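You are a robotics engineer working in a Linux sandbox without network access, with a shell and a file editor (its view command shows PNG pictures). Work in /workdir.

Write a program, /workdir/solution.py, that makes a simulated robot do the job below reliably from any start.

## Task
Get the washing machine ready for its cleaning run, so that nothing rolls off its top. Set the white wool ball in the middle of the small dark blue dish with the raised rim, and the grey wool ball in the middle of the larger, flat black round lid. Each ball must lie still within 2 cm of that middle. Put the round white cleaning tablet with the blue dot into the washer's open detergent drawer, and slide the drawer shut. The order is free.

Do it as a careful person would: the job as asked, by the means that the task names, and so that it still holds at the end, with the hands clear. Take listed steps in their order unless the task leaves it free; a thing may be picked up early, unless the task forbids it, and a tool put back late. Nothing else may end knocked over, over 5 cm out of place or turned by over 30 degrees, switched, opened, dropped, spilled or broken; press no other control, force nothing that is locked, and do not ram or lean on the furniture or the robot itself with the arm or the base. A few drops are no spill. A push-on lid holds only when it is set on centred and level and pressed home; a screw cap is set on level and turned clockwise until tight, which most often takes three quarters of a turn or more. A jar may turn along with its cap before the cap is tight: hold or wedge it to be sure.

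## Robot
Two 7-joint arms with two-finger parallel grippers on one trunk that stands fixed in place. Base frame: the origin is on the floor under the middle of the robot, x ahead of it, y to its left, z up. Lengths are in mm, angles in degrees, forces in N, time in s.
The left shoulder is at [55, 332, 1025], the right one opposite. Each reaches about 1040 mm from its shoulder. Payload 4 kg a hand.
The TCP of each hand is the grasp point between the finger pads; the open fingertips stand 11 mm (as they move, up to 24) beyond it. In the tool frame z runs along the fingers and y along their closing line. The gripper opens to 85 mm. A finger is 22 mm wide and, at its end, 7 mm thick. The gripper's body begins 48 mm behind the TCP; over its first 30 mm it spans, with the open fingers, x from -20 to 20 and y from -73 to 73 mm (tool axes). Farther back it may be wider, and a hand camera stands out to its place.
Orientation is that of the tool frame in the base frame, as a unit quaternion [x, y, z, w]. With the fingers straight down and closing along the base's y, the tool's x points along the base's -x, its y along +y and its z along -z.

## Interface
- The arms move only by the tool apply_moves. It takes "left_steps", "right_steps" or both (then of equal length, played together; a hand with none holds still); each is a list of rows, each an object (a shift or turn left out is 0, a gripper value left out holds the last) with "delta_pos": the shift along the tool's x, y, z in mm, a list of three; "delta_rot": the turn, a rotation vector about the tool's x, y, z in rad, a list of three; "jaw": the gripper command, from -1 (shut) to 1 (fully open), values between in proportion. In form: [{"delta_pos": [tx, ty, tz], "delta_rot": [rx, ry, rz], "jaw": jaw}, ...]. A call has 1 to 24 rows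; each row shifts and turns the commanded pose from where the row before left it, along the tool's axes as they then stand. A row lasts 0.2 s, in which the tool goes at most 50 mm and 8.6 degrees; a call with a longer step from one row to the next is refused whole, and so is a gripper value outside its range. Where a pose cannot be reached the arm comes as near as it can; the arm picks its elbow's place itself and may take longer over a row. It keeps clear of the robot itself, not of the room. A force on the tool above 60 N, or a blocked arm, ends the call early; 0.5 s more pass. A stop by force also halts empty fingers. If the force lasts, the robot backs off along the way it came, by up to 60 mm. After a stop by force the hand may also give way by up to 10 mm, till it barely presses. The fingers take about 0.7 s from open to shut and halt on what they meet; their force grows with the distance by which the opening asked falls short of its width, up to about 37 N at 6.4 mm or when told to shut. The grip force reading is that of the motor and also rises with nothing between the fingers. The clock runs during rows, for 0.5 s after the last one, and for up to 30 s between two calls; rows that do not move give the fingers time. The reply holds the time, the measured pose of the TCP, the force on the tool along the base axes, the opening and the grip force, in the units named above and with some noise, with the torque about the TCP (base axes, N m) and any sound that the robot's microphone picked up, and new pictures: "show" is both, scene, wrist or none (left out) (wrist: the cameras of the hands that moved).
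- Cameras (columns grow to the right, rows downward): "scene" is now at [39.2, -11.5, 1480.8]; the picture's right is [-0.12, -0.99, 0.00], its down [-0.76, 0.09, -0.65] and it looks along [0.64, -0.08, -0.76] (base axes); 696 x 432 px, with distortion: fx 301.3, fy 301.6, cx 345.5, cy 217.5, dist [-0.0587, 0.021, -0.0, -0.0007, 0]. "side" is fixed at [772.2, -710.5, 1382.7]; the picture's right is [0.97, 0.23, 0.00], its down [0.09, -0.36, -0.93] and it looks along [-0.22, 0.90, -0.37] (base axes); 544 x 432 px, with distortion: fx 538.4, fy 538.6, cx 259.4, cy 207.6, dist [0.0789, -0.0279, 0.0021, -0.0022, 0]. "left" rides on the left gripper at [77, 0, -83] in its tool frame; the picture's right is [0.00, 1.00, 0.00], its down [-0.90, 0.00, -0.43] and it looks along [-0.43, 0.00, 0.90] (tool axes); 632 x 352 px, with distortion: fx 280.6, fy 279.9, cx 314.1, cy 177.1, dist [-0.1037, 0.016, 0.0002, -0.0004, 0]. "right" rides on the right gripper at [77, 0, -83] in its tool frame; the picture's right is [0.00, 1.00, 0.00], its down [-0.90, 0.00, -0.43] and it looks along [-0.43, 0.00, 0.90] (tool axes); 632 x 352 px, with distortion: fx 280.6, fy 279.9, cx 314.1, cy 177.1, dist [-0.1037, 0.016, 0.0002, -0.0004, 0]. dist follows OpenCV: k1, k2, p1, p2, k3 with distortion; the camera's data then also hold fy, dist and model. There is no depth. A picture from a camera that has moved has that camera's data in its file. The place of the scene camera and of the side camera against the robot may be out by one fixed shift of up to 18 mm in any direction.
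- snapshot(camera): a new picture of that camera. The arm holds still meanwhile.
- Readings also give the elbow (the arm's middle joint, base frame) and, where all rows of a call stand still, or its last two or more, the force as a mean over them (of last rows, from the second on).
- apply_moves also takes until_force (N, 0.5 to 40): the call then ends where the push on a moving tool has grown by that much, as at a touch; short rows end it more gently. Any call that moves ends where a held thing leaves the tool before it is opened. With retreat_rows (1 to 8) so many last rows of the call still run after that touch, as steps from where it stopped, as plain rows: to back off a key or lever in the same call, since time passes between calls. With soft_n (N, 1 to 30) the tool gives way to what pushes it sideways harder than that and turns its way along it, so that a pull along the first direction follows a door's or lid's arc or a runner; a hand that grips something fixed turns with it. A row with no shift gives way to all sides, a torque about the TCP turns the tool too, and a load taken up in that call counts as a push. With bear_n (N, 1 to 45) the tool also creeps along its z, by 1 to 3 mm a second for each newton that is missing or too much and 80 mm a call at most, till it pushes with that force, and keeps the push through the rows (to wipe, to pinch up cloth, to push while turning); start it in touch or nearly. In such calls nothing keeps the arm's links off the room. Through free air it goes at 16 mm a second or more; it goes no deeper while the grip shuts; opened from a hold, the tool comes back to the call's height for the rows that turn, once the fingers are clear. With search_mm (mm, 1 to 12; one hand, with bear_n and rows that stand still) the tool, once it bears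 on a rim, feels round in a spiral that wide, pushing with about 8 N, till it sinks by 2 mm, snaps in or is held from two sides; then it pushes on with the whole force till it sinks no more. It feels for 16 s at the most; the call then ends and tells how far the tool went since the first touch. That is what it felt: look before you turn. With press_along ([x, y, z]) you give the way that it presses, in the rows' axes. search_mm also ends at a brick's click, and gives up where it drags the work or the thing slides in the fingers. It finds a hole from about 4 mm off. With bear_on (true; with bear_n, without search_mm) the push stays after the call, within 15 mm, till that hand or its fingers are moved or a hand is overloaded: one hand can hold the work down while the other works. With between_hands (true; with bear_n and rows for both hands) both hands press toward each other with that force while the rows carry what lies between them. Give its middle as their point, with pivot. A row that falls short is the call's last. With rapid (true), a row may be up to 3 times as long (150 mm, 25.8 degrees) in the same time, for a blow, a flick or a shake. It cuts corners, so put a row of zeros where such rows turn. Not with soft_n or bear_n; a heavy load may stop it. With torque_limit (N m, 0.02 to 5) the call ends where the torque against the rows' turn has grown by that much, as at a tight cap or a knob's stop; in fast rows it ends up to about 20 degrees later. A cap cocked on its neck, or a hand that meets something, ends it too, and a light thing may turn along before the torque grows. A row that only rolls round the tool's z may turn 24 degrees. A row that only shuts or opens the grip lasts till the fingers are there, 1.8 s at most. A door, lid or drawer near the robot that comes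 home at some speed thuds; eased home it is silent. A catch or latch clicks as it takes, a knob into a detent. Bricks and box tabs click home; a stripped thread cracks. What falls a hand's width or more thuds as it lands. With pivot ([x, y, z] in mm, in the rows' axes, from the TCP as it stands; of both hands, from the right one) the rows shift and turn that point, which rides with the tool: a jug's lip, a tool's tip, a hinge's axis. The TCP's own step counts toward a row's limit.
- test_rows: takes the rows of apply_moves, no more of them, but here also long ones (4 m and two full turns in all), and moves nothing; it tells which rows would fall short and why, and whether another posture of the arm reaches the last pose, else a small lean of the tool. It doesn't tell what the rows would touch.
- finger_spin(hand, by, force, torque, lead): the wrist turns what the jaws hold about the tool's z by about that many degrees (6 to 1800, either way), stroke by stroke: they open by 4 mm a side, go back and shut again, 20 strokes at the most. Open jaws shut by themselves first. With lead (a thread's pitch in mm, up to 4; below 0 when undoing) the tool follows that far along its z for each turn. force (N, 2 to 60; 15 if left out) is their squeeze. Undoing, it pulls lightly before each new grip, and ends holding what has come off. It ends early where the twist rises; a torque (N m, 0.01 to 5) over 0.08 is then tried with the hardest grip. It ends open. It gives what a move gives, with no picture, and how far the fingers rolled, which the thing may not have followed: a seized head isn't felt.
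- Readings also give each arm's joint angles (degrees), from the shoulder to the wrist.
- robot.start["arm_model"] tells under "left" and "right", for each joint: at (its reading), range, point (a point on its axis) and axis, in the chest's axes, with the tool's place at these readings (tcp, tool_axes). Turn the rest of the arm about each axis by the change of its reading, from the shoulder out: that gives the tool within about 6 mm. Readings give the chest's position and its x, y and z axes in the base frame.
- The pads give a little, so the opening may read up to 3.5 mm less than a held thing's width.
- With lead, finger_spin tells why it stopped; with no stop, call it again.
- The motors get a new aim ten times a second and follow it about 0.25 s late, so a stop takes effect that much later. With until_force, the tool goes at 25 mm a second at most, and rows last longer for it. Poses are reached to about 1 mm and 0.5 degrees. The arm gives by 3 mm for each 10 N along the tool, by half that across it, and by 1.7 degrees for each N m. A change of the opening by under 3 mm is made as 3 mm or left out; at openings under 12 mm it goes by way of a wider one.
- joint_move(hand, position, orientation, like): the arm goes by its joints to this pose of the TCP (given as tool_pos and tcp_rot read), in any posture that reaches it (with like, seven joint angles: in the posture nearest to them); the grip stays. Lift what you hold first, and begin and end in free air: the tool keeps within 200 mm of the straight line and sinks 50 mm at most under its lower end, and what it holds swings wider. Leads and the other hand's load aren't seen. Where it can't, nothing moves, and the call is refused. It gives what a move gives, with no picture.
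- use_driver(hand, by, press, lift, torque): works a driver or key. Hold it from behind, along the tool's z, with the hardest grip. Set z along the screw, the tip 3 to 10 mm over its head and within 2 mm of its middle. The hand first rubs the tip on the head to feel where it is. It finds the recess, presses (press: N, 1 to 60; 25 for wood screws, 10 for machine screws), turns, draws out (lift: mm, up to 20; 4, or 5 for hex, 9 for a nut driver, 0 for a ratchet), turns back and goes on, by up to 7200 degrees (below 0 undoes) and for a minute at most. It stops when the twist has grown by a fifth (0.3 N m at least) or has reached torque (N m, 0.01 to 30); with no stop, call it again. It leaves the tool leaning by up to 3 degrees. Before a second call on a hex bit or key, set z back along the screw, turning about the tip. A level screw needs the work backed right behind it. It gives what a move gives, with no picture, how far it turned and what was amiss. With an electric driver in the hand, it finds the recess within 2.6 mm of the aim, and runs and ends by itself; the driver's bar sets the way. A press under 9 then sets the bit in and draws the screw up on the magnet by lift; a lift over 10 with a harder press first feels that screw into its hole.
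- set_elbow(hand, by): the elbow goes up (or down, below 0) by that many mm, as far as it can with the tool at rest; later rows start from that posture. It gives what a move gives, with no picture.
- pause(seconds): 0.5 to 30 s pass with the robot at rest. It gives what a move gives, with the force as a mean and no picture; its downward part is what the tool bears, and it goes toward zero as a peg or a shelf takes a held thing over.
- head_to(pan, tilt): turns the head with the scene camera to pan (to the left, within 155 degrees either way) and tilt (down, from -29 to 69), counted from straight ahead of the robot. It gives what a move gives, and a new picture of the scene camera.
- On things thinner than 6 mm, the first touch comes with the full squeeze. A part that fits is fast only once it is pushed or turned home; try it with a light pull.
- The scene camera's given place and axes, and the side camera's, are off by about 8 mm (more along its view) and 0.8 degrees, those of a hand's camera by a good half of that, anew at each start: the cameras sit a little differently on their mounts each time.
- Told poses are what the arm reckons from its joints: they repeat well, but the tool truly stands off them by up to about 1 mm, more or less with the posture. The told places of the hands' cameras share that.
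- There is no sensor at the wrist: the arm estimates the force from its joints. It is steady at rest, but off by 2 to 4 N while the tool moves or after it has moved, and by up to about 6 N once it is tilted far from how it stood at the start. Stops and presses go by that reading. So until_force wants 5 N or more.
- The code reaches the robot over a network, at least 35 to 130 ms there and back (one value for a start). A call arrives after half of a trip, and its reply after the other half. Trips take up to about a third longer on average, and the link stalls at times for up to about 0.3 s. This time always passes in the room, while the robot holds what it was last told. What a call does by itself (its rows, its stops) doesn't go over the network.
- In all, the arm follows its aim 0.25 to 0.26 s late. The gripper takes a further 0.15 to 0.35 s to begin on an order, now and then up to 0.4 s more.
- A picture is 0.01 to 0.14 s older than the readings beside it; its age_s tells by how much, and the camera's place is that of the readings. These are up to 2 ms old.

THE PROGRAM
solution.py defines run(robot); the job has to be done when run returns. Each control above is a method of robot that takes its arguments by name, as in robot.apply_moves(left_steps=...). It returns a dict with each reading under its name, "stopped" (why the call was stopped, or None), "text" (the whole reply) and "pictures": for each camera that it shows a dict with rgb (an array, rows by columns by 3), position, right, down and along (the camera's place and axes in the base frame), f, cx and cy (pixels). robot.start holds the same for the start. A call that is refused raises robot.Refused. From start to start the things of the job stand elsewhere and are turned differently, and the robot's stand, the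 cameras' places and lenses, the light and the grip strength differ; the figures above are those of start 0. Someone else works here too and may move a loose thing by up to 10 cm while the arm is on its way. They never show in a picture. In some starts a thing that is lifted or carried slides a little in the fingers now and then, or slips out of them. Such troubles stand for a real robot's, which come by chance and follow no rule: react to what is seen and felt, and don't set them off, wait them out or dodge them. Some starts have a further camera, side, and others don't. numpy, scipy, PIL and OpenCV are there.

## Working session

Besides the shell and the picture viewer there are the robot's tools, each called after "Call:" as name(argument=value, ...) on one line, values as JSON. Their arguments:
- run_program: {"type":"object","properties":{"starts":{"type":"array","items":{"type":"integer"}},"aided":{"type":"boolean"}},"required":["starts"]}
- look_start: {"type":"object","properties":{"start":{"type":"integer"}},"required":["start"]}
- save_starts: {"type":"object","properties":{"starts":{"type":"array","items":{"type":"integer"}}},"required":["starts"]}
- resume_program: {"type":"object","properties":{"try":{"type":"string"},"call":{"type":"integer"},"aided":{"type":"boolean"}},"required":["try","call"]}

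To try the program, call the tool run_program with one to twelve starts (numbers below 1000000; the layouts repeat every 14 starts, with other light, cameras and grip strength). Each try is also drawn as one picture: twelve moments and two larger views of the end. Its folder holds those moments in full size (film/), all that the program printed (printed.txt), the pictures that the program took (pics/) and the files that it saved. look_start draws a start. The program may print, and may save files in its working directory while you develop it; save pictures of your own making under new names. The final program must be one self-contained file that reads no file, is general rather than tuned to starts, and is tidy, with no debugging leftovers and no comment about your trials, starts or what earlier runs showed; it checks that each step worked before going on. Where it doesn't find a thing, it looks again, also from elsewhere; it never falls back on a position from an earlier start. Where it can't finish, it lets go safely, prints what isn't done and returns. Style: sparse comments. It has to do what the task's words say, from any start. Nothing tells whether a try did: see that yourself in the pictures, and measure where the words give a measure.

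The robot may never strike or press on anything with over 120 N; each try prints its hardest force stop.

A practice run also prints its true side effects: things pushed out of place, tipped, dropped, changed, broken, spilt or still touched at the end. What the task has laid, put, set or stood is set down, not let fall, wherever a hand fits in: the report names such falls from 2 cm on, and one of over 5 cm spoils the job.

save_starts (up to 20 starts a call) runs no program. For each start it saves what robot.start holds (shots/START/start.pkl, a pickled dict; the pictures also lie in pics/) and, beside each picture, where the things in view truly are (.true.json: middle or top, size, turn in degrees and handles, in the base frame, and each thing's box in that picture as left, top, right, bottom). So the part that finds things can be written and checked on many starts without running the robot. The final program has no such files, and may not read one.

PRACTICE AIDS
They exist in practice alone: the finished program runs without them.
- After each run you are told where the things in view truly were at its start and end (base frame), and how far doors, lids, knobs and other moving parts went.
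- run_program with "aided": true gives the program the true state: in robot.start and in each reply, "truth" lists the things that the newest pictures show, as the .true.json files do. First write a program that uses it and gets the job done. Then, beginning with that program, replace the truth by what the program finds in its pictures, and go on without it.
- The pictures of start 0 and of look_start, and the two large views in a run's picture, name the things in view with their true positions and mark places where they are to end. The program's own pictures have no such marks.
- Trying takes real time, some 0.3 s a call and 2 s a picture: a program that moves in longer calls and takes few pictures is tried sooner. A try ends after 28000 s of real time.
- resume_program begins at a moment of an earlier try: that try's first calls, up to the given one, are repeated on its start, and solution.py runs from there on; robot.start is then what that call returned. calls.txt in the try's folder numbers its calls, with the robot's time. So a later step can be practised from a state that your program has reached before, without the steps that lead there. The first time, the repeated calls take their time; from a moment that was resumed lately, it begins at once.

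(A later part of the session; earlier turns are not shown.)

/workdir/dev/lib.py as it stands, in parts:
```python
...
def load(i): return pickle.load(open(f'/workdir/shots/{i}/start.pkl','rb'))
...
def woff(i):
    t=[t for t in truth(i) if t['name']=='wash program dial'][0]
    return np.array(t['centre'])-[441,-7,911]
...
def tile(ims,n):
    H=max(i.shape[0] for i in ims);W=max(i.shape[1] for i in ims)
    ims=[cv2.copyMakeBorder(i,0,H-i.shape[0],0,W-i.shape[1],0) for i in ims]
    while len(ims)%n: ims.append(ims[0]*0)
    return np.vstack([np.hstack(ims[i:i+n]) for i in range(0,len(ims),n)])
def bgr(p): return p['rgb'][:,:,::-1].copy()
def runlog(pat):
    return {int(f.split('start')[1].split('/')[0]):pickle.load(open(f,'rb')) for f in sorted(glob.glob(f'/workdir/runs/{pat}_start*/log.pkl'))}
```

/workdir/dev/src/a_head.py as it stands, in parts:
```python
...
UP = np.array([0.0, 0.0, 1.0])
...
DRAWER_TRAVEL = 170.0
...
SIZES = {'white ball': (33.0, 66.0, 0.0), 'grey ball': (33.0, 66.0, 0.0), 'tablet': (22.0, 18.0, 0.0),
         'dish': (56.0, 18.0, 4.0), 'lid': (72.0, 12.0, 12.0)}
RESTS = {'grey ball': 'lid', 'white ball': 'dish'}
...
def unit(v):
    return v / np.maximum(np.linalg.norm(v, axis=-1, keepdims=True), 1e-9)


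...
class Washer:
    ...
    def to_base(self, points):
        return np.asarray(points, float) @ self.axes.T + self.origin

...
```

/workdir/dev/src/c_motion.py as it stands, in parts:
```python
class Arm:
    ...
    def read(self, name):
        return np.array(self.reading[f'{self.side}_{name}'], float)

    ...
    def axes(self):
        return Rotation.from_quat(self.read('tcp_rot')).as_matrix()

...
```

View /workdir/dev/m0.png

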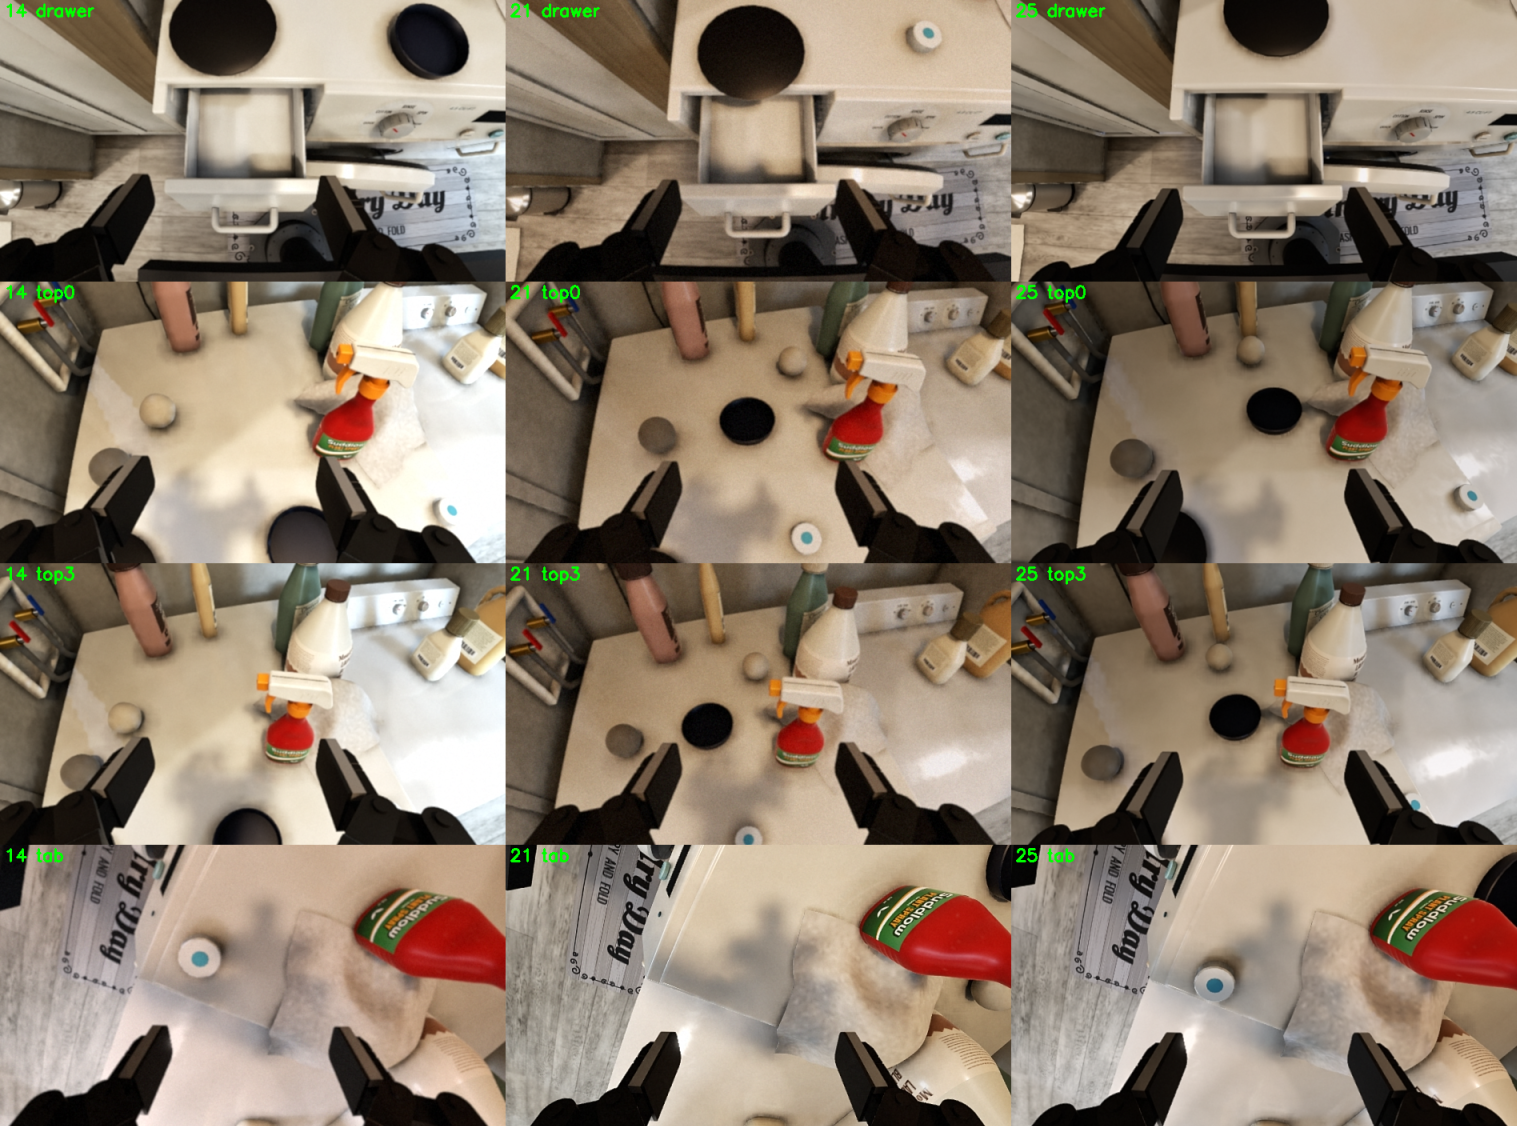

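```bash
cd /workdir/dev; cat > src/b_view.py <<'E'
class View:
    """A picture with its camera; shift corrects the camera's place along its own axes."""

    def __init__(self, picture, shift=None):
        self.axes = np.array([picture['right'], picture['down'], picture['along']], float)
        self.position = np.array(picture['position'], float)
        if shift is not None:
            self.position += shift @ self.axes
        self.focal = np.array([picture['f'], picture.get('fy', picture['f'])], float)
        self.middle = np.array([picture['cx'], picture['cy']], float)
        self.distortion = np.array(picture.get('dist', np.zeros(5)), float)
        self.rgb = cv2.GaussianBlur(np.asarray(picture['rgb'], np.float32), (0, 0), 0.7)
        self.light = np.log(self.rgb.mean(2) + 12)
        self.open = np.ones(self.light.shape, np.float32)

    def project(self, points):
        local = (np.asarray(points, float) - self.position) @ self.axes.T
        x, y = (local[..., i] / np.maximum(local[..., 2], 1.0) for i in (0, 1))
        k1, k2, p1, p2, k3 = self.distortion
        r2 = np.minimum(x * x + y * y, 3.0)
        gain = 1 + r2 * (k1 + r2 * (k2 + r2 * k3))
        bent = np.stack([x * gain + 2 * p1 * x * y + p2 * (r2 + 2 * x * x),
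                         y * gain + 2 * p2 * x * y + p1 * (r2 + 2 * y * y)], axis=-1)
        return np.clip(bent * self.focal + self.middle, -5000, 5000)

    def rays(self, pixels):
        """Directions with unit depth."""
        plain = (np.reshape(pixels, (-1, 1, 2)) - self.middle) / self.focal
        straight = cv2.undistortPointsIter(plain, np.eye(3), self.distortion, None, None,
                                           (cv2.TERM_CRITERIA_COUNT, 20, 0))[:, 0]
        return (np.c_[straight, np.ones(len(straight))] @ self.axes).reshape(np.shape(pixels)[:-1] + (3,))

    def on_level(self, pixel, height):
        ray = self.rays(pixel)
        return self.position + ray * (height - self.position[2]) / ray[2]

    def scale(self, points):
        """Pixels for each mm at these points."""
        return self.focal[0] / np.maximum((np.asarray(points) - self.position) @ self.axes[2], 30.0)

    def hide(self, points):
        hull = cv2.convexHull(np.round(self.project(points)).astype(np.int32))
        cv2.fillConvexPoly(self.open, hull, 0.0)

    def sees(self, pixels):
        return sample(self.open, pixels) > 0.99

    def slopes(self, blur):
        """The direction of the edges as a doubled angle, faded out where they are faint."""
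        smooth = cv2.GaussianBlur(self.light, (0, 0), blur)
        gx, gy = (cv2.Sobel(smooth, cv2.CV_32F, i, 1 - i, scale=blur / 8) for i in (1, 0))
        return np.dstack([gx * gx - gy * gy, 2 * gx * gy]) / (gx * gx + gy * gy + 0.012 ** 2)[..., None]


def sample(image, pixels):
    flat = np.reshape(pixels, (-1, 2)).astype(np.float32)
    grid = np.pad(flat, ((0, -len(flat) % 256), (0, 0))).reshape(-1, 256, 2)
    values = cv2.remap(image, grid, None, cv2.INTER_LINEAR).reshape(-1, *image.shape[2:])
    return values[:len(flat)].reshape(np.shape(pixels)[:-1] + image.shape[2:])


def image_edges(view, points, tangents):
    """Pixels of an outline and its normals there."""
    pixels = view.project(points)
    along = unit(view.project(points + tangents) - pixels)
    return pixels, np.stack([-along[..., 1], along[..., 0]], axis=-1)


def outline_score(view, slopes, points, tangents):
    """How well edges run along each outline, -1 to 1; hidden parts count for less."""
    pixels, normals = image_edges(view, points, tangents)
    seen = view.sees(pixels)
    nx, ny = normals[..., 0], normals[..., 1]
    slope = sample(slopes, pixels)
    match = slope[..., 0] * (nx * nx - ny * ny) + slope[..., 1] * 2 * nx * ny
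    return (match * seen).sum(-1) / np.sqrt(np.maximum(seen.sum(-1), 1) * seen.shape[-1])


def fit_outline(view, outline, guess, reach, polarity=0):
    """Fits the parameters of outline() to the edges within reach (pixels).

    Returns them, the share of the outline that is in sight, and the share of that which lies on an edge.
    """
    values = np.array(guess, float)
    for span in (reach, max(reach / 2, 2.5), 2.5):
        pixels, normals = image_edges(view, *outline(values))
        offsets = np.arange(-span - 1, span + 1.01, 0.5)
        lines = pixels[:, None] + offsets[:, None] * normals[:, None]
        seen = view.sees(lines).all(1)
        if seen.sum() < 8:
            return values, 0.0, 0.0
        profile = sample(view.light, lines)
        steps = profile[:, 4:] - profile[:, :-4]
        steps = np.maximum(polarity * steps, 0) if polarity else np.abs(steps)
        offsets = offsets[2:-2]
        peak = (steps * np.exp(-0.5 * (offsets / span) ** 2)).argmax(1)
        near = np.abs(offsets - offsets[peak][:, None]) <= 1.5
        strength = (steps * near).max(1)
        weights = (np.maximum(steps - 0.7 * strength[:, None], 0) + 1e-9) * near
        edges = pixels + normals * ((weights * offsets).sum(1) / weights.sum(1))[:, None]
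        trust = seen * np.minimum(strength / 0.12, 1)

        def misses(trial):
            return np.sum((view.project(outline(trial)[0]) - edges) * normals, axis=1)

        start = values
        values = least_squares(lambda trial: np.r_[trust * misses(trial), 0.02 * (trial - start)], start,
                               loss='cauchy', f_scale=span / 4, max_nfev=15).x
    on_edge = seen & (np.abs(misses(values)) < 1.2) & (strength > 0.03)
    return values, seen.mean(), on_edge.sum() / seen.sum()


def line_outline(lines, spacing):
    points, tangents = [], []
    for a, b in np.array(lines, float):
        count = max(int(np.linalg.norm(b - a) / spacing), 2)
        points.extend(a + (b - a) * (np.arange(count)[:, None] + 0.5) / count)
        tangents.extend([unit(b - a)] * count)
    return np.array(points), np.array(tangents)


def round_outline(name, centres, eye, count=48):
    """The silhouette of a ball or an upright cylinder, seen from the eye."""
    radius, height, _ = SIZES[name]
    angles = np.linspace(0, 2 * np.pi, count, endpoint=False)[:, None]
    centres = np.asarray(centres)[..., None, :]
    toward = eye - centres
    if name in RESTS:
        axis = unit(toward)
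        first = unit(np.cross(axis, [0.0, 1.0, 0.0]))
        outward = np.cos(angles) * first + np.sin(angles) * np.cross(axis, first)
        ratio = np.minimum(radius / np.linalg.norm(toward, axis=-1, keepdims=True), 0.9)
        return centres + radius * (ratio * axis + np.sqrt(1 - ratio ** 2) * outward), np.cross(axis, outward)
    outward = np.cos(angles) * [1, 0, 0] + np.sin(angles) * [0, 1, 0]
    wall_in_sight = np.sum(outward * toward, axis=-1, keepdims=True) > radius
    points = centres + radius * outward + np.where(wall_in_sight, -0.5, 0.5) * height * UP
    return points, np.broadcast_to(np.cross(UP, outward), points.shape)


E
cat > env.py <<'E'
import lib,glob,pickle,time
from lib import tile,runlog
for f in sorted(glob.glob('/workdir/dev/src/[a-e]_*.py')): exec(open(f).read(),globals())
def draw(im,view,pts,col=(0,255,0),S=1,o=(0,0)):
    for u in (view.project(pts).reshape(-1,2)-o+.5)*S: cv2.circle(im,(int(u[0]),int(u[1])),1,col,-1)
def tool(e):
    r=e['reading'];h=e['cam'];return np.array(r[h+'_tool_pos']),Rotation.from_quat(r[h+'_tcp_rot']).as_matrix()
def true_things(L):
    T={}
    for e in L:
        for t in e['truth'] or []:
            if 'centre' in t: T.setdefault(t['name'],set()).add(tuple(t['centre']))
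    b=sorted(T['dryer ball'],key=lambda c:c[1]);g=lambda n:np.array(list(T[n])[0])
    return {'white ball':np.array(b[0]),'grey ball':np.array(b[-1]),'dish':g('soap coaster'),'lid':g('black lid'),'tablet':g('washer cleaning tablet')},g('wash program dial')+[44,234,-911]
E
cat > t6.py <<'E'
from env import *
R=runlog('003')
def pads(a=11,zt=11,zb=-23,w=42.65,t=7):
    l=[((a,-w-t+1,zt),(a,-w-1,zt)),((a-3,-w,zt),(-a+3,-w,zt)),((-a,-w,zt-4),(-a,-w,zb+2))]
    l+=[((q[0],-q[1],q[2]),(p[0],-p[1],p[2])) for p,q in l]
    return line_outline(l,1.)
res={};ims=[]
for s,L in R.items():
    T,o=true_things(L)
    for e in L:
        if e['tag'] not in('top0','top3','tab'): continue
        v=View(e['pic']);p,A=tool(e);P,Tn=pads()
        P=p+P@A.T;Tn=Tn@A.T
        g=np.stack(np.meshgrid(*[np.arange(-9,9.1,1.)]*3),-1).reshape(-1,3)
        px,n=image_edges(v,P-(g@v.axes)[:,None],Tn)
        sc=np.tanh(sample(v.light,px+2*n)-sample(v.light,px-2*n)).mean(1)
        sg=-1 if abs(sc.min())>sc.max() else 1
        sh,seen,sup=fit_outline(v,lambda x:(P-x@v.axes,Tn),g[(sg*sc).argmax()],3,sg)
        out=''
        for n_ in('dish','lid','tablet','grey ball','white ball'):
            d=[]
            for vv in (v,View(e['pic'],sh)):
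                c,se,su=fit_outline(vv,lambda x:round_outline(n_,np.r_[x,T[n_][2]],vv.position),T[n_][:2],8)
                d.append(c-T[n_][:2])
            if se>.95 and su>.8: res.setdefault((e['cam'],n_),[]).append(np.r_[d[0],d[1]])
        if s<18: print(s,e['tag'],sg,sh.round(1),round(sup,2))
        res.setdefault((e['cam'],'shift'),[]).append(sh)
        if s in(14,21) and e['tag']!='top3':
            im=cv2.resize((255*(lib.bgr(e['pic'])/255.)**.6).astype(np.uint8)[200:352,140:500],None,fx=2.2,fy=2.2,interpolation=cv2.INTER_CUBIC)
            draw(im,v,P-sh@v.axes,S=2.2,o=(140,200));ims.append(im)
for k,a in res.items(): print(k,len(a),np.mean(a,0).round(1),np.std(a,0).round(1))
cv2.imwrite('m0.png',tile(ims,2))
E
python3 t6.py
```

```text
14 top0 -1 [9.4 6.2 6.9] 0.74
14 top3 -1 [9.6 5.5 6.6] 0.9
14 tab -1 [-1.1  2.   3.3] 0.9
15 top0 -1 [3.  5.6 5.9] 0.76
15 top3 -1 [3.3 6.  6.2] 0.9
15 tab -1 [-0.7 -3.1  6.9] 0.9
16 top0 -1 [-0.2  2.7  2.6] 0.93
16 top3 -1 [0.2 3.  2.2] 0.9
16 tab -1 [-1.4  2.2  4.6] 0.9
17 top0 -1 [ 2.9  6.1 -2.5] 0.82
17 top3 -1 [ 2.   6.  -2.3] 0.9
17 tab -1 [ 2.3  0.5 -4.1] 0.9
('left', 'white ball') 19 [5.6 2.6 1.5 0.3] [6.7 4.8 4.3 1.8]
('left', 'shift') 24 [1.8 1.7 2.1] [3.2 3.7 3.7]
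('right', 'shift') 12 [-1.8  0.7  3.9] [1.9 2.2 4.4]
('left', 'grey ball') 9 [-0.5 -0.2  2.1 -1.4] [6.7 3.6 3.2 1.1]
```

View /workdir/dev/m0.png

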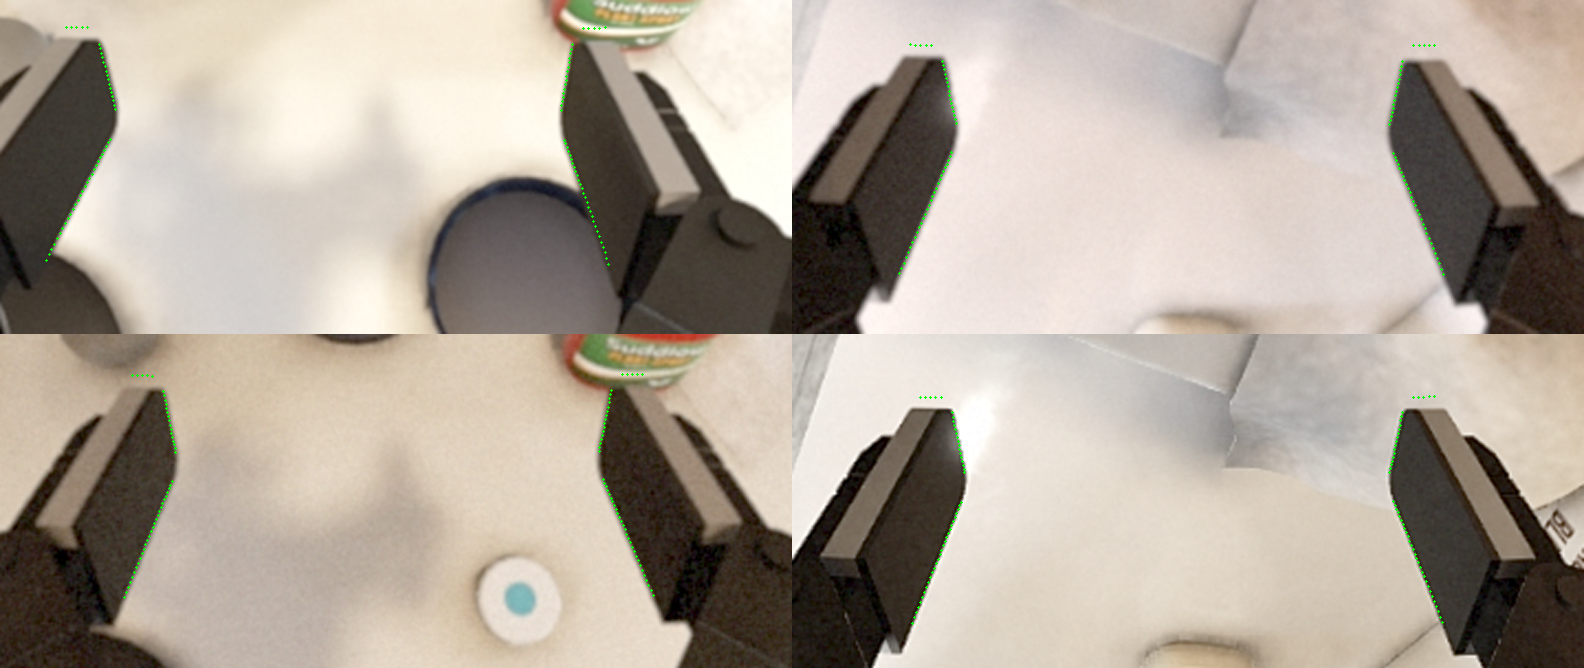

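```bash
cd /workdir/dev; python3 - <<'E'
s=open('src/b_view.py').read()
s=s.replace("""        self.light = np.log(self.rgb.mean(2) + 12)
        self.open = np.ones(self.light.shape, np.float32)""","""        self.grey = self.rgb.mean(2)
        self.open = np.ones(self.grey.shape, np.float32)""")
s=s.replace("cv2.GaussianBlur(self.light, (0, 0), blur)","cv2.GaussianBlur(np.log(self.grey + 12), (0, 0), blur)")
s=s.replace("""        profile = sample(view.light, lines)
        steps = profile[:, 4:] - profile[:, :-4]
""","""        profile = sample(view.grey, lines)
        steps = (profile[:, 4:] - profile[:, :-4]) / (profile.max(1, keepdims=True) + 12)
""")
open('src/b_view.py','w').write(s)
E
cat > t6.py <<'E'
from env import *
R=runlog('003')
def pads(a=10.5,zt=11,zc=9.,b=11,w=42.65):
    l=[((a,-w-5.5,zc),(a,-w-1.5,zc)),((6.5,-w,zt),(-6.5,-w,zt)),((-b,-w,6),(-b,-w,-20))]
    l+=[((q[0],-q[1],q[2]),(p[0],-p[1],p[2])) for p,q in l]
    return line_outline(l,1.)
def calib(e,geo):
    v=View(e['pic']);p,A=tool(e);P,Tn=pads(*geo)
    P=p+P@A.T;Tn=Tn@A.T
    g=np.stack(np.meshgrid(*[np.arange(-12,12.1,1.5)]*3),-1).reshape(-1,3)
    px,n=image_edges(v,P-(g@v.axes)[:,None],Tn)
    l=np.log(v.grey+12)
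    sc=np.tanh(sample(l,px-2.5*n)-sample(l,px+2.5*n)).mean(1)
    return fit_outline(v,lambda x:(P-x@v.axes,Tn),g[sc.argmax()],4,-1)
for geo in [(10.5,11,9,11),(10.5,10,8.5,10.5),(10.5,11,9,10),(10.5,10,8,11),(10.5,11,8,11)]:
  res={}
  for s,L in R.items():
    T,o=true_things(L)
    cal={e['cam']:calib(e,geo) for e in L if e['tag'] in('top3','tab')}
    for c in cal: res.setdefault('shift',[]).append(np.r_[cal[c][0],cal[c][2]])
    for e in L:
        if e['cam']=='scene' or e['tag'] in('top1','top2'): continue
        for n_ in('dish','lid','tablet','grey ball','white ball'):
            v=View(e['pic'],cal[e['cam']][0])
            d=(T[n_]-v.position);dist=np.linalg.norm(d)
            if not v.sees(v.project(T[n_])): continue
            # free 3-D centre: error in the camera's axes
            x,se,su=fit_outline(v,lambda x:round_outline(n_,x,v.position),T[n_],8)
            if se>.95 and su>.7: res.setdefault(n_,[]).append(np.r_[(v.project(x)-v.project(T[n_]))/v.scale(x),(x-T[n_])@unit(d)/dist*100,su,dist])
  print(geo)
  for k,a in res.items(): print('  ',k,len(a),np.median(a,0).round(2).tolist(),np.std(a,0).round(1).tolist())
E
python3 t6.py
```

```text
(10.5, 11, 9, 11)
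   shift 24 [-0.51, 1.22, 2.45, 0.95] [3.2, 3.0, 4.2, 0.1]
   dish 13 [0.49, -1.55, 3.04, 0.9, 398.91] [2.1, 3.0, 0.7, 0.1, 39.4]
   white ball 24 [0.19, 0.06, 0.01, 0.88, 518.84] [1.6, 3.1, 3.1, 0.1, 40.0]
   grey ball 19 [1.61, 0.0, -6.6, 0.79, 514.2] [1.7, 3.5, 3.8, 0.1, 48.0]
   tablet 12 [-1.38, 1.75, 5.67, 0.77, 311.37] [2.3, 1.2, 5.8, 0.1, 102.0]
   lid 1 [-0.0, 4.49, 3.8, 0.73, 316.51] [0.0, 0.0, 0.0, 0.0, 0.0]
(10.5, 10, 8.5, 10.5)
   shift 24 [-0.52, 1.2, 0.94, 0.98] [3.2, 3.0, 4.2, 0.0]
   dish 13 [1.08, -1.99, 2.76, 0.9, 399.67] [2.4, 2.9, 0.7, 0.1, 39.5]
   white ball 24 [-0.09, -0.02, -0.19, 0.88, 519.95] [1.7, 3.0, 3.1, 0.1, 40.0]
   grey ball 18 [1.23, -0.47, -6.7, 0.81, 515.94] [1.8, 3.1, 3.8, 0.1, 46.6]
   tablet 10 [-1.1, 1.83, 6.32, 0.82, 247.48] [2.5, 1.1, 5.4, 0.1, 88.8]
   lid 1 [-0.03, 4.02, 3.42, 0.73, 317.5] [0.0, 0.0, 0.0, 0.0, 0.0]
(10.5, 11, 9, 10)
   shift 24 [-0.52, 0.55, 1.68, 1.0] [3.2, 3.0, 4.2, 0.0]
   dish 13 [0.9, -2.49, 2.86, 0.92, 399.04] [2.2, 2.9, 0.7, 0.1, 39.6]
   white ball 23 [0.02, -1.69, 0.12, 0.88, 518.09] [1.6, 3.1, 3.2, 0.1, 40.1]
   grey ball 17 [1.36, -0.68, -6.5, 0.83, 514.83] [1.7, 3.3, 3.7, 0.1, 46.4]
   tablet 11 [-0.74, 1.02, 6.52, 0.77, 247.93] [2.3, 1.6, 23.0, 0.1, 103.7]
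   lid 1 [-0.01, 3.56, 3.7, 0.73, 316.69] [0.0, 0.0, 0.0, 0.0, 0.0]
(10.5, 10, 8, 11)
   shift 24 [-0.52, 1.66, 1.54, 0.95] [3.2, 3.0, 4.2, 0.1]
   dish 13 [1.09, -1.51, 2.83, 0.92, 399.7] [2.3, 2.9, 0.7, 0.1, 39.4]
   white ball 23 [-0.05, -0.82, 0.1, 0.9, 518.22] [1.9, 3.1, 2.3, 0.1, 40.2]
   grey ball 17 [1.26, 0.23, -6.55, 0.83, 514.76] [1.7, 3.3, 3.7, 0.1, 46.4]
   tablet 11 [-0.94, 2.49, 6.25, 0.77, 248.29] [2.3, 1.1, 5.6, 0.1, 100.2]
   lid 1 [-0.02, 4.55, 3.44, 0.73, 317.5] [0.0, 0.0, 0.0, 0.0, 0.0]
(10.5, 11, 8, 11)
   shift 24 [-0.51, 1.36, 1.78, 1.0] [3.2, 3.0, 4.2, 0.0]
   dish 13 [1.14, -1.53, 2.89, 0.9, 398.99] [2.2, 2.9, 0.7, 0.1, 39.4]
   white ball 23 [0.07, -0.79, 0.24, 0.9, 517.59] [1.6, 3.2, 3.2, 0.0, 40.2]
   grey ball 17 [1.81, -0.02, -6.4, 0.85, 514.25] [1.8, 3.3, 3.7, 0.1, 46.5]
   tablet 13 [-1.11, 1.76, 6.35, 0.75, 375.36] [2.2, 1.4, 21.2, 0.1, 109.0]
   lid 1 [0.0, 4.55, 3.75, 0.73, 316.56] [0.0, 0.0, 0.0, 0.0, 0.0]
```

```bash
cd /workdir/dev; cat > t7.py <<'E'
from env import *
exec(open('t6.py').read().split('for geo in')[0].split("R=runlog('003')")[1])
R=runlog('003');geo=(10.5,10.6,8.2,10.7)
obs={}
ims=[]
for s,L in R.items():
    T,o=true_things(L)
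    cal={e['cam']:calib(e,geo)[0] for e in L if e['tag'] in('top3','tab')}
    for e in L:
        if s in(16,20) and e['tag'] in('drawer','scene'):
            v=View(e['pic'],cal.get(e['cam']))
            S=1.25 if e['tag']=='drawer' else 2;org=(0,0) if S<2 else (130,140)
            im=cv2.resize(lib.bgr(e['pic'])[org[1]:org[1]+int(440/S),org[0]:org[0]+int(790/S)],None,fx=S,fy=S,interpolation=cv2.INTER_CUBIC)
            op=125
            lines=[((3-op,-97,958),(3-op,97,958)),((-13-op,-97,960),(-13-op,97,960)),((-50-op,-97,850),(-50-op,97,850)),((-13-op,97,960),(-50-op,97,850)),((-13-op,-97,960),(-50-op,-97,850)),
             ((-74-op,-44,878),(-74-op,44,878)),((3-op,83,918),(0,83,918)),((3-op,-83,918),(0,-83,918)),((0,-100,950),(0,100,950)),((0,110,970),(725,110,970)),((725,110,970),(725,-577,970)),((0,-577,970),(725,-577,970)),((0,-577,970),(0,-100,970)),((-50,-577,850),(-50,-100,850)),((0,-100,970),(-50,-100,850))]
            draw(im,v,line_outline(lines,8)[0]+o,S=S,o=org)
            for n in T: draw(im,v,round_outline(n,T[n],v.position)[0],(0,0,255),S,org)
            ims.append(im)
cv2.imwrite('m0.png',tile(ims,2))
# display corners from the right hand's start pictures
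pts=[]
for i in range(20):
    s=lib.load(i);o=lib.woff(i)+[485,227,0]
    for h in('left','right'):
        e=dict(pic=s['pictures'][h],cam=h,reading=s)
        sh,_,su=calib(e,geo)
        if su<.8: continue
        v=View(e['pic'],sh)
        c=v.project(o+[-25,-423,920])
        if not(40<c[0]<590 and 20<c[1]<200): continue
        n,lab,st,cen=cv2.connectedComponentsWithStats((v.grey<.5*np.median(v.grey[int(c[1])-30:int(c[1])+30,int(c[0])-40:int(c[0])+40])).astype(np.uint8))
        k=lab[int(c[1]),int(c[0])]
        if k==0 or st[k,4]>3000: continue
        ys,xs=np.nonzero(lab==k);r=v.rays(np.c_[xs,ys]);nrm=np.array([.95,0,-.312]);p0=o+[-33,0,908]
        X=v.position+r*(((p0-v.position)@nrm)/(r@nrm))[:,None]-o
        pts.append(np.r_[X.mean(0),X.std(0)*12**.5]);print(i,h,pts[-1].round(1),(v.position-o).round()) if len(pts)<6 else 0
print(len(pts),np.median(pts,0).round(1),np.std(pts,0).round(1))
E
python3 t7.py
```

```text
0 right [ -26.4 -422.9  928.    10.4   97.8   31.8] [-189. -307. 1276.]
1 right [ -27.9 -425.2  923.6   10.8  100.9   33. ] [-244. -269. 1298.]
2 right [ -26.  -423.1  929.2   10.3   99.    31.4] [-192. -313. 1276.]
3 right [ -26.9 -423.7  926.5   10.5   98.8   31.9] [-198. -297. 1289.]
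4 left [ -26.8 -421.   927.    10.3   96.4   31.3] [-219.  -33. 1308.]
16 [ -26.8 -424.7  926.9   10.4   98.8   31.6] [0.9 1.6 2.6 0.4 1.3 1.1]
```

View /workdir/dev/m0.png

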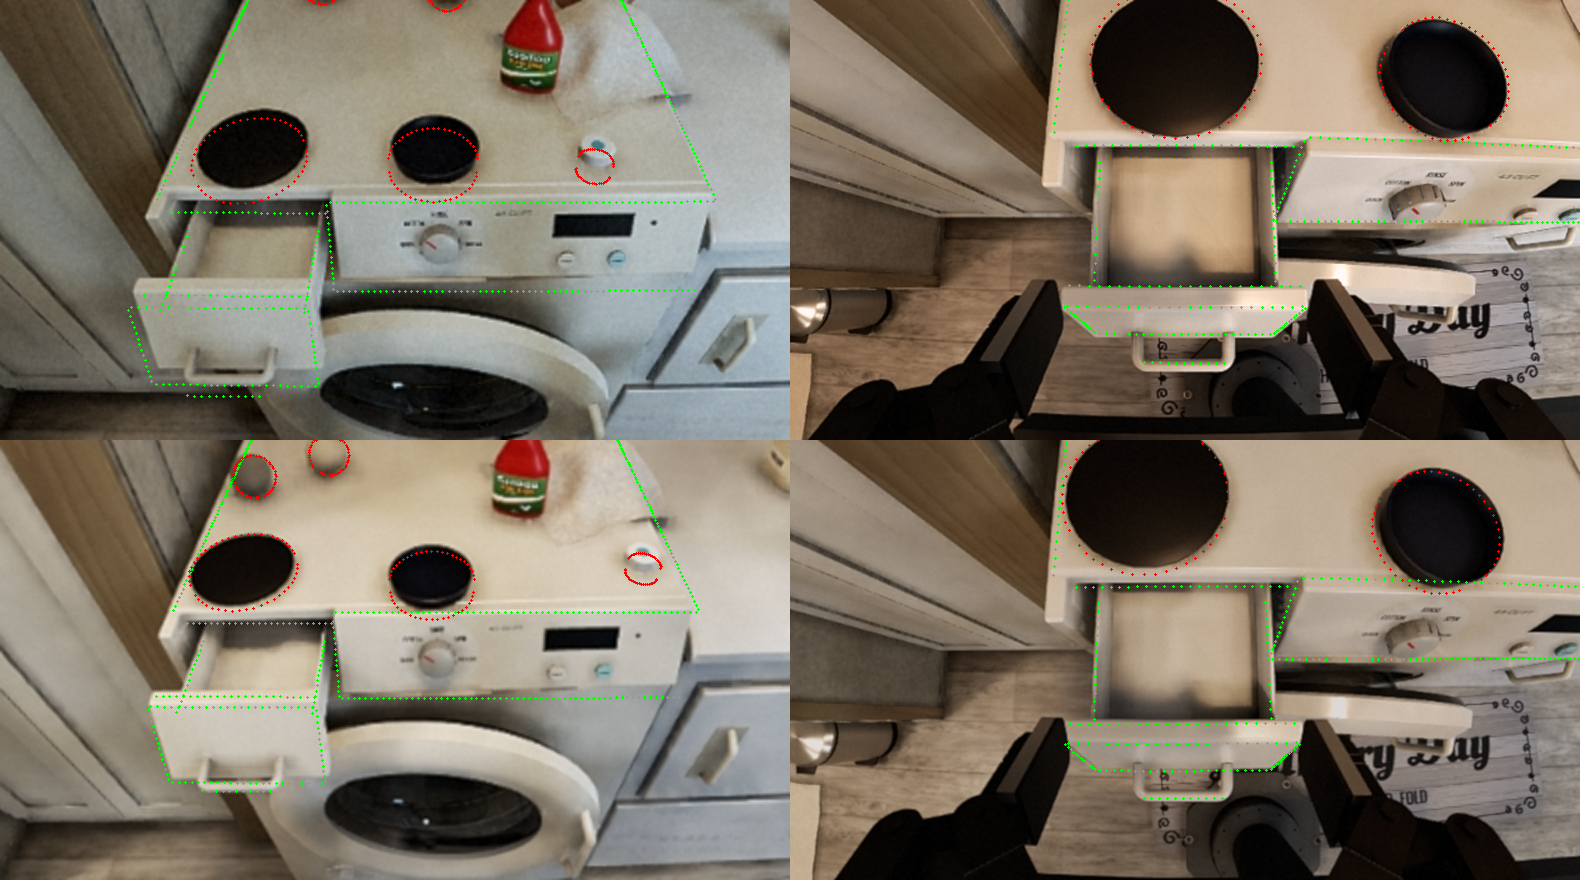

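```bash
cd /workdir/dev; cat > src/b_wfind.py <<'E'
def mirrored(lines):
    return lines + [((b[0], -b[1], b[2]), (a[0], -a[1], a[2])) for a, b in lines]


DISPLAY = [(-21.5, -375, 943), (-21.5, -475, 943), (-32, -475, 911), (-32, -375, 911)]
BODY_EDGES = [np.concatenate(parts) for parts in zip(
    line_outline([((-30, 113, 967), (700, 113, 967)), ((725, 100, 968), (725, -400, 968)),
                  ((-47, -110, 853), (-47, -560, 853))], 22),
    line_outline([((0, -95, 950), (0, 95, 950)), ((-5, -100, 960), (-45, -100, 855))], 10),
    line_outline(list(zip(DISPLAY, DISPLAY[1:] + DISPLAY[:1])), 7))]
DRAWER_EDGES = line_outline(mirrored([
    ((3, 0, 958), (3, 92, 958)), ((-50, 52, 850), (-50, 92, 850)), ((-15, 97, 952), (-48, 97, 856)),
    ((-80, 0, 877), (-80, 38, 877)), ((-68, 0, 877), (-68, 32, 877)), ((-70, 50, 878), (-52, 50, 882))]), 7)
FINGER_EDGES = line_outline(mirrored([
    ((10.5, -48.2, 8.2), (10.5, -44.2, 8.2)), ((6.5, -42.65, 10.6), (-6.5, -42.65, 10.6)),
    ((-10.7, -42.65, 6), (-10.7, -42.65, -20))]), 1)


def lattice(span, step, dimensions=2):
    ticks = np.arange(-span, span + step / 2, step)
    return np.array(list(product(ticks, repeat=dimensions)))


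def measure_camera_shift(view, point, axes):
    """The error in a hand camera's told place, from the open fingers in its picture; None if they are unclear."""
    points, tangents = point + FINGER_EDGES[0] @ axes.T, FINGER_EDGES[1] @ axes.T
    shifts = lattice(15, 1.5, 3)
    pixels, normals = image_edges(view, points - (shifts @ view.axes)[:, None], tangents)
    light = np.log(view.grey + 12)
    contrast = np.tanh(sample(light, pixels - 2.5 * normals) - sample(light, pixels + 2.5 * normals)).mean(1)
    shift, _, support = fit_outline(view, lambda s: (points - s @ view.axes, tangents),
                                    shifts[contrast.argmax()], 4, polarity=-1)
    return shift if support > 0.85 else None


def washer_outline(washer, lift=0.0):
    points = np.vstack([BODY_EDGES[0], DRAWER_EDGES[0] - [washer.opening, 0, 0]])
    return washer.to_base(points) + lift * UP, np.vstack([BODY_EDGES[1], DRAWER_EDGES[1]]) @ washer.axes.T


def find_opening(view, washer, lift=0.0):
    """How far the drawer stands open, and how well the picture bears that out."""
    def outline(opening):
        return (washer.to_base(DRAWER_EDGES[0] - np.multiply.outer(opening, [1, 0, 0]) + lift * UP),
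                DRAWER_EDGES[1] @ washer.axes.T)

    openings = np.arange(-6, DRAWER_TRAVEL + 6, 2.0)
    best = openings[outline_score(view, view.slopes(1.5), *outline(openings[:, None])).argmax()]
    (opening,), _, support = fit_outline(view, outline, [best], 3)
    return opening, support


def find_washer(view, around, span, step, yaws, level_known):
    """The washer within span of a place, or None."""
    slopes = view.slopes(2.2)
    places = np.asarray(around)[:2] + lattice(span, step)
    best = (-1.0, None)
    for yaw in yaws:
        turned = Washer(0, 0, yaw, 0)
        points = turned.to_base(BODY_EDGES[0]) + np.pad(places, ((0, 0), (0, 1)))[:, None]
        score = outline_score(view, slopes, points, BODY_EDGES[1] @ turned.axes.T)
        if score.max() > best[0]:
            best = (score.max(), Washer(*places[score.argmax()], yaw, 0))
    rough = best[1]

    def outline(values):
        return washer_outline(Washer(*values[:4]), 0.0 if level_known else values[4])

    guess = [*rough.origin[:2], rough.yaw, find_opening(view, rough)[0], 0.0]
    for reach in (8, 4):
        guess, seen, support = fit_outline(view, outline, guess, reach)
        guess[3] = find_opening(view, Washer(*guess[:4]), guess[4])[0]
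    DEBUG.append((best[0], seen, support, guess))
    return Washer(*guess[:4]) if seen > 0.4 and support > 0.5 else None


def measure_scene_shift(view, washer):
    """The error in the scene camera's told place, from the washer as a hand has seen it."""
    points, tangents = washer_outline(washer)
    shifts = lattice(42, 6, 3)
    score = outline_score(view, view.slopes(2.2), points - (shifts @ view.axes)[:, None], tangents)
    return fit_outline(view, lambda s: (points - s @ view.axes, tangents), shifts[score.argmax()], 5)[0]


DEBUG = []
E
cat > t8.py <<'E'
from env import *
R=runlog('003')
def hide_fingers(v,p,A,w=85):
    for s in(-1,1):
        for xs,ys,zs in (((-13,13),(w/2-2,w/2+11),(-30,13+(85-w)*.25)),((-15,15),(w/2+3,w/2+18),(-30,5+(85-w)*.25)),((-20,20),(w/2-2,80),(-60,-22+(85-w)*.25))):
            v.hide(p+np.array(list(product(xs,np.multiply(s,ys),zs)))@A.T)
for s,L in R.items():
    T,o=true_things(L);E={e['tag']:e for e in L}
    t=time.time();v=View(E['scene']['pic'])
    w=find_washer(v,(540,200),260,10,range(-12,13,4),False);d=DEBUG[-1]
    print(s,'scene %.2f %.2f %.2f'%d[:3],(d[3]-[o[0],o[1],0,125,0]).round(1).tolist(),end=' ')
    sh=measure_camera_shift(View(E['top3']['pic']),*tool(E['top3']))
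    v2=View(E['drawer']['pic'],sh);hide_fingers(v2,*tool(E['drawer']))
    w2=find_washer(v2,w.origin,48,4,[w.yaw],True);d=DEBUG[-1]
    print('hand %.2f %.2f %.2f'%d[:3],(d[3]-[o[0],o[1],0,125,0]).round(1).tolist(),np.round(find_opening(v2,w2)[1],2),(measure_scene_shift(v,w2)@v.axes).round(),round(time.time()-t,1))
E
python3 t8.py; python3 - <<'E'
import sys;sys.path.insert(0,'/workdir/dev')
from env import *
for i in range(20):
    s=lib.load(i);o=lib.woff(i)+[485,227,0]
    w=find_washer(View(s['pictures']['scene']),(540,200),260,10,range(-12,13,4),False);d=DEBUG[-1]
    print(i,'%.2f %.2f %.2f'%d[:3],(d[3]-[o[0],o[1],0,125,0]).round().tolist(),end=' | ' if i%2==0 else '\n')
E
```

```text
14 scene 0.76 1.00 0.85 [-3.5, 2.4, 0.2, -6.9, 23.3] hand 0.48 0.63 0.63 [2.4, -6.9, -0.4, 0.7, 0.0] 0.59 [ -5. -12. -16.] 0.8
15 scene 0.79 1.00 0.92 [-11.4, -3.3, 0.5, -4.7, 13.4] hand 0.46 0.65 0.53 [-13.0, 0.0, 1.5, -11.1, 0.0] 0.48 [  4.   2. -13.] 0.7
16 scene 0.78 1.00 0.86 [6.2, -7.6, 0.5, -4.8, 18.3] hand 0.52 0.66 0.58 [-0.9, 1.7, -0.1, 2.0, 0.0] 0.61 [-16.   6. -13.] 0.7
17 scene 0.74 1.00 0.84 [3.3, -0.1, 1.8, -5.2, 10.8] hand 0.46 0.67 0.58 [-8.9, 1.7, 0.9, -9.0, 0.0] 0.52 [ -5.   5. -20.] 0.7
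18 scene 0.77 1.00 0.89 [-11.6, 4.8, 0.1, -5.8, 17.8] hand 0.51 0.63 0.62 [-9.8, -2.8, -0.5, -1.2, 0.0] 0.75 [ -6.  -9. -12.] 0.7
19 scene 0.78 1.00 0.79 [-20.9, -6.0, -0.4, -6.3, 21.6] hand 0.50 0.64 0.61 [-0.9, -1.0, -0.6, 2.6, 0.0] 0.68 [  7.   1. -10.] 0.7
20 scene 0.75 1.00 0.89 [-3.4, -3.3, 1.5, -4.4, 11.5] 0 0.76 1.00 0.85 [-10.0, -4.0, -0.0, -5.0, 17.0] | 1 0.75 1.00 0.82 [-22.0, 6.0, 0.0, -10.0, 32.0]
2 0.75 1.00 0.76 [-9.0, 4.0, -0.0, -6.0, 14.0] | 3 0.62 1.00 0.89 [-12.0, -8.0, 1.0, -5.0, 23.0]
4 0.64 1.00 0.87 [-10.0, -11.0, 0.0, -6.0, 22.0] | 5 0.67 1.00 0.87 [-10.0, -0.0, 1.0, -4.0, 11.0]
6 0.82 1.00 0.91 [-11.0, -20.0, -0.0, -6.0, 14.0] | 7 0.73 1.00 0.72 [-10.0, -9.0, 0.0, -5.0, 13.0]
8 0.70 1.00 0.76 [-21.0, 0.0, -0.0, -3.0, 18.0] | 9 0.50 1.00 0.72 [-19.0, -3.0, 1.0, -13.0, 42.0]
10 0.44 1.00 0.59 [10.0, 11.0, 1.0, -114.0, 17.0] | 11 0.76 1.00 0.78 [-10.0, 8.0, 1.0, -3.0, 3.0]
12 0.68 1.00 0.89 [-14.0, 1.0, 1.0, -4.0, 21.0] | 13 0.78 1.00 0.86 [-7.0, 1.0, 0.0, -3.0, 16.0]
14 0.69 1.00 0.82 [-5.0, 2.0, 0.0, -7.0, 24.0] | 15 0.73 1.00 0.88 [-10.0, -4.0, 1.0, -4.0, 13.0]
16 0.67 1.00 0.85 [6.0, -10.0, 1.0, -5.0, 18.0] | 17 0.69 1.00 0.83 [-1.0, 9.0, 2.0, -7.0, 14.0]
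18 0.71 1.00 0.88 [-12.0, 5.0, 0.0, -6.0, 16.0] | 19 0.71 1.00 0.73 [-21.0, -7.0, -0.0, -6.0, 21.0]Traceback (most recent call last):
  File "/workdir/dev/t8.py", line 15, in <module>
    print('hand %.2f %.2f %.2f'%d[:3],(d[3]-[o[0],o[1],0,125,0]).round(1).tolist(),np.round(find_opening(v2,w2)[1],2),(measure_scene_shift(v,w2)@v.axes).round(),round(time.time()-t,1))
                                                                                            ~~~~~~~~~~~~^^^^^^^
  File "<string>", line 48, in find_opening
  File "<string>", line 44, in outline
AttributeError: 'NoneType' object has no attribute 'to_base'
```

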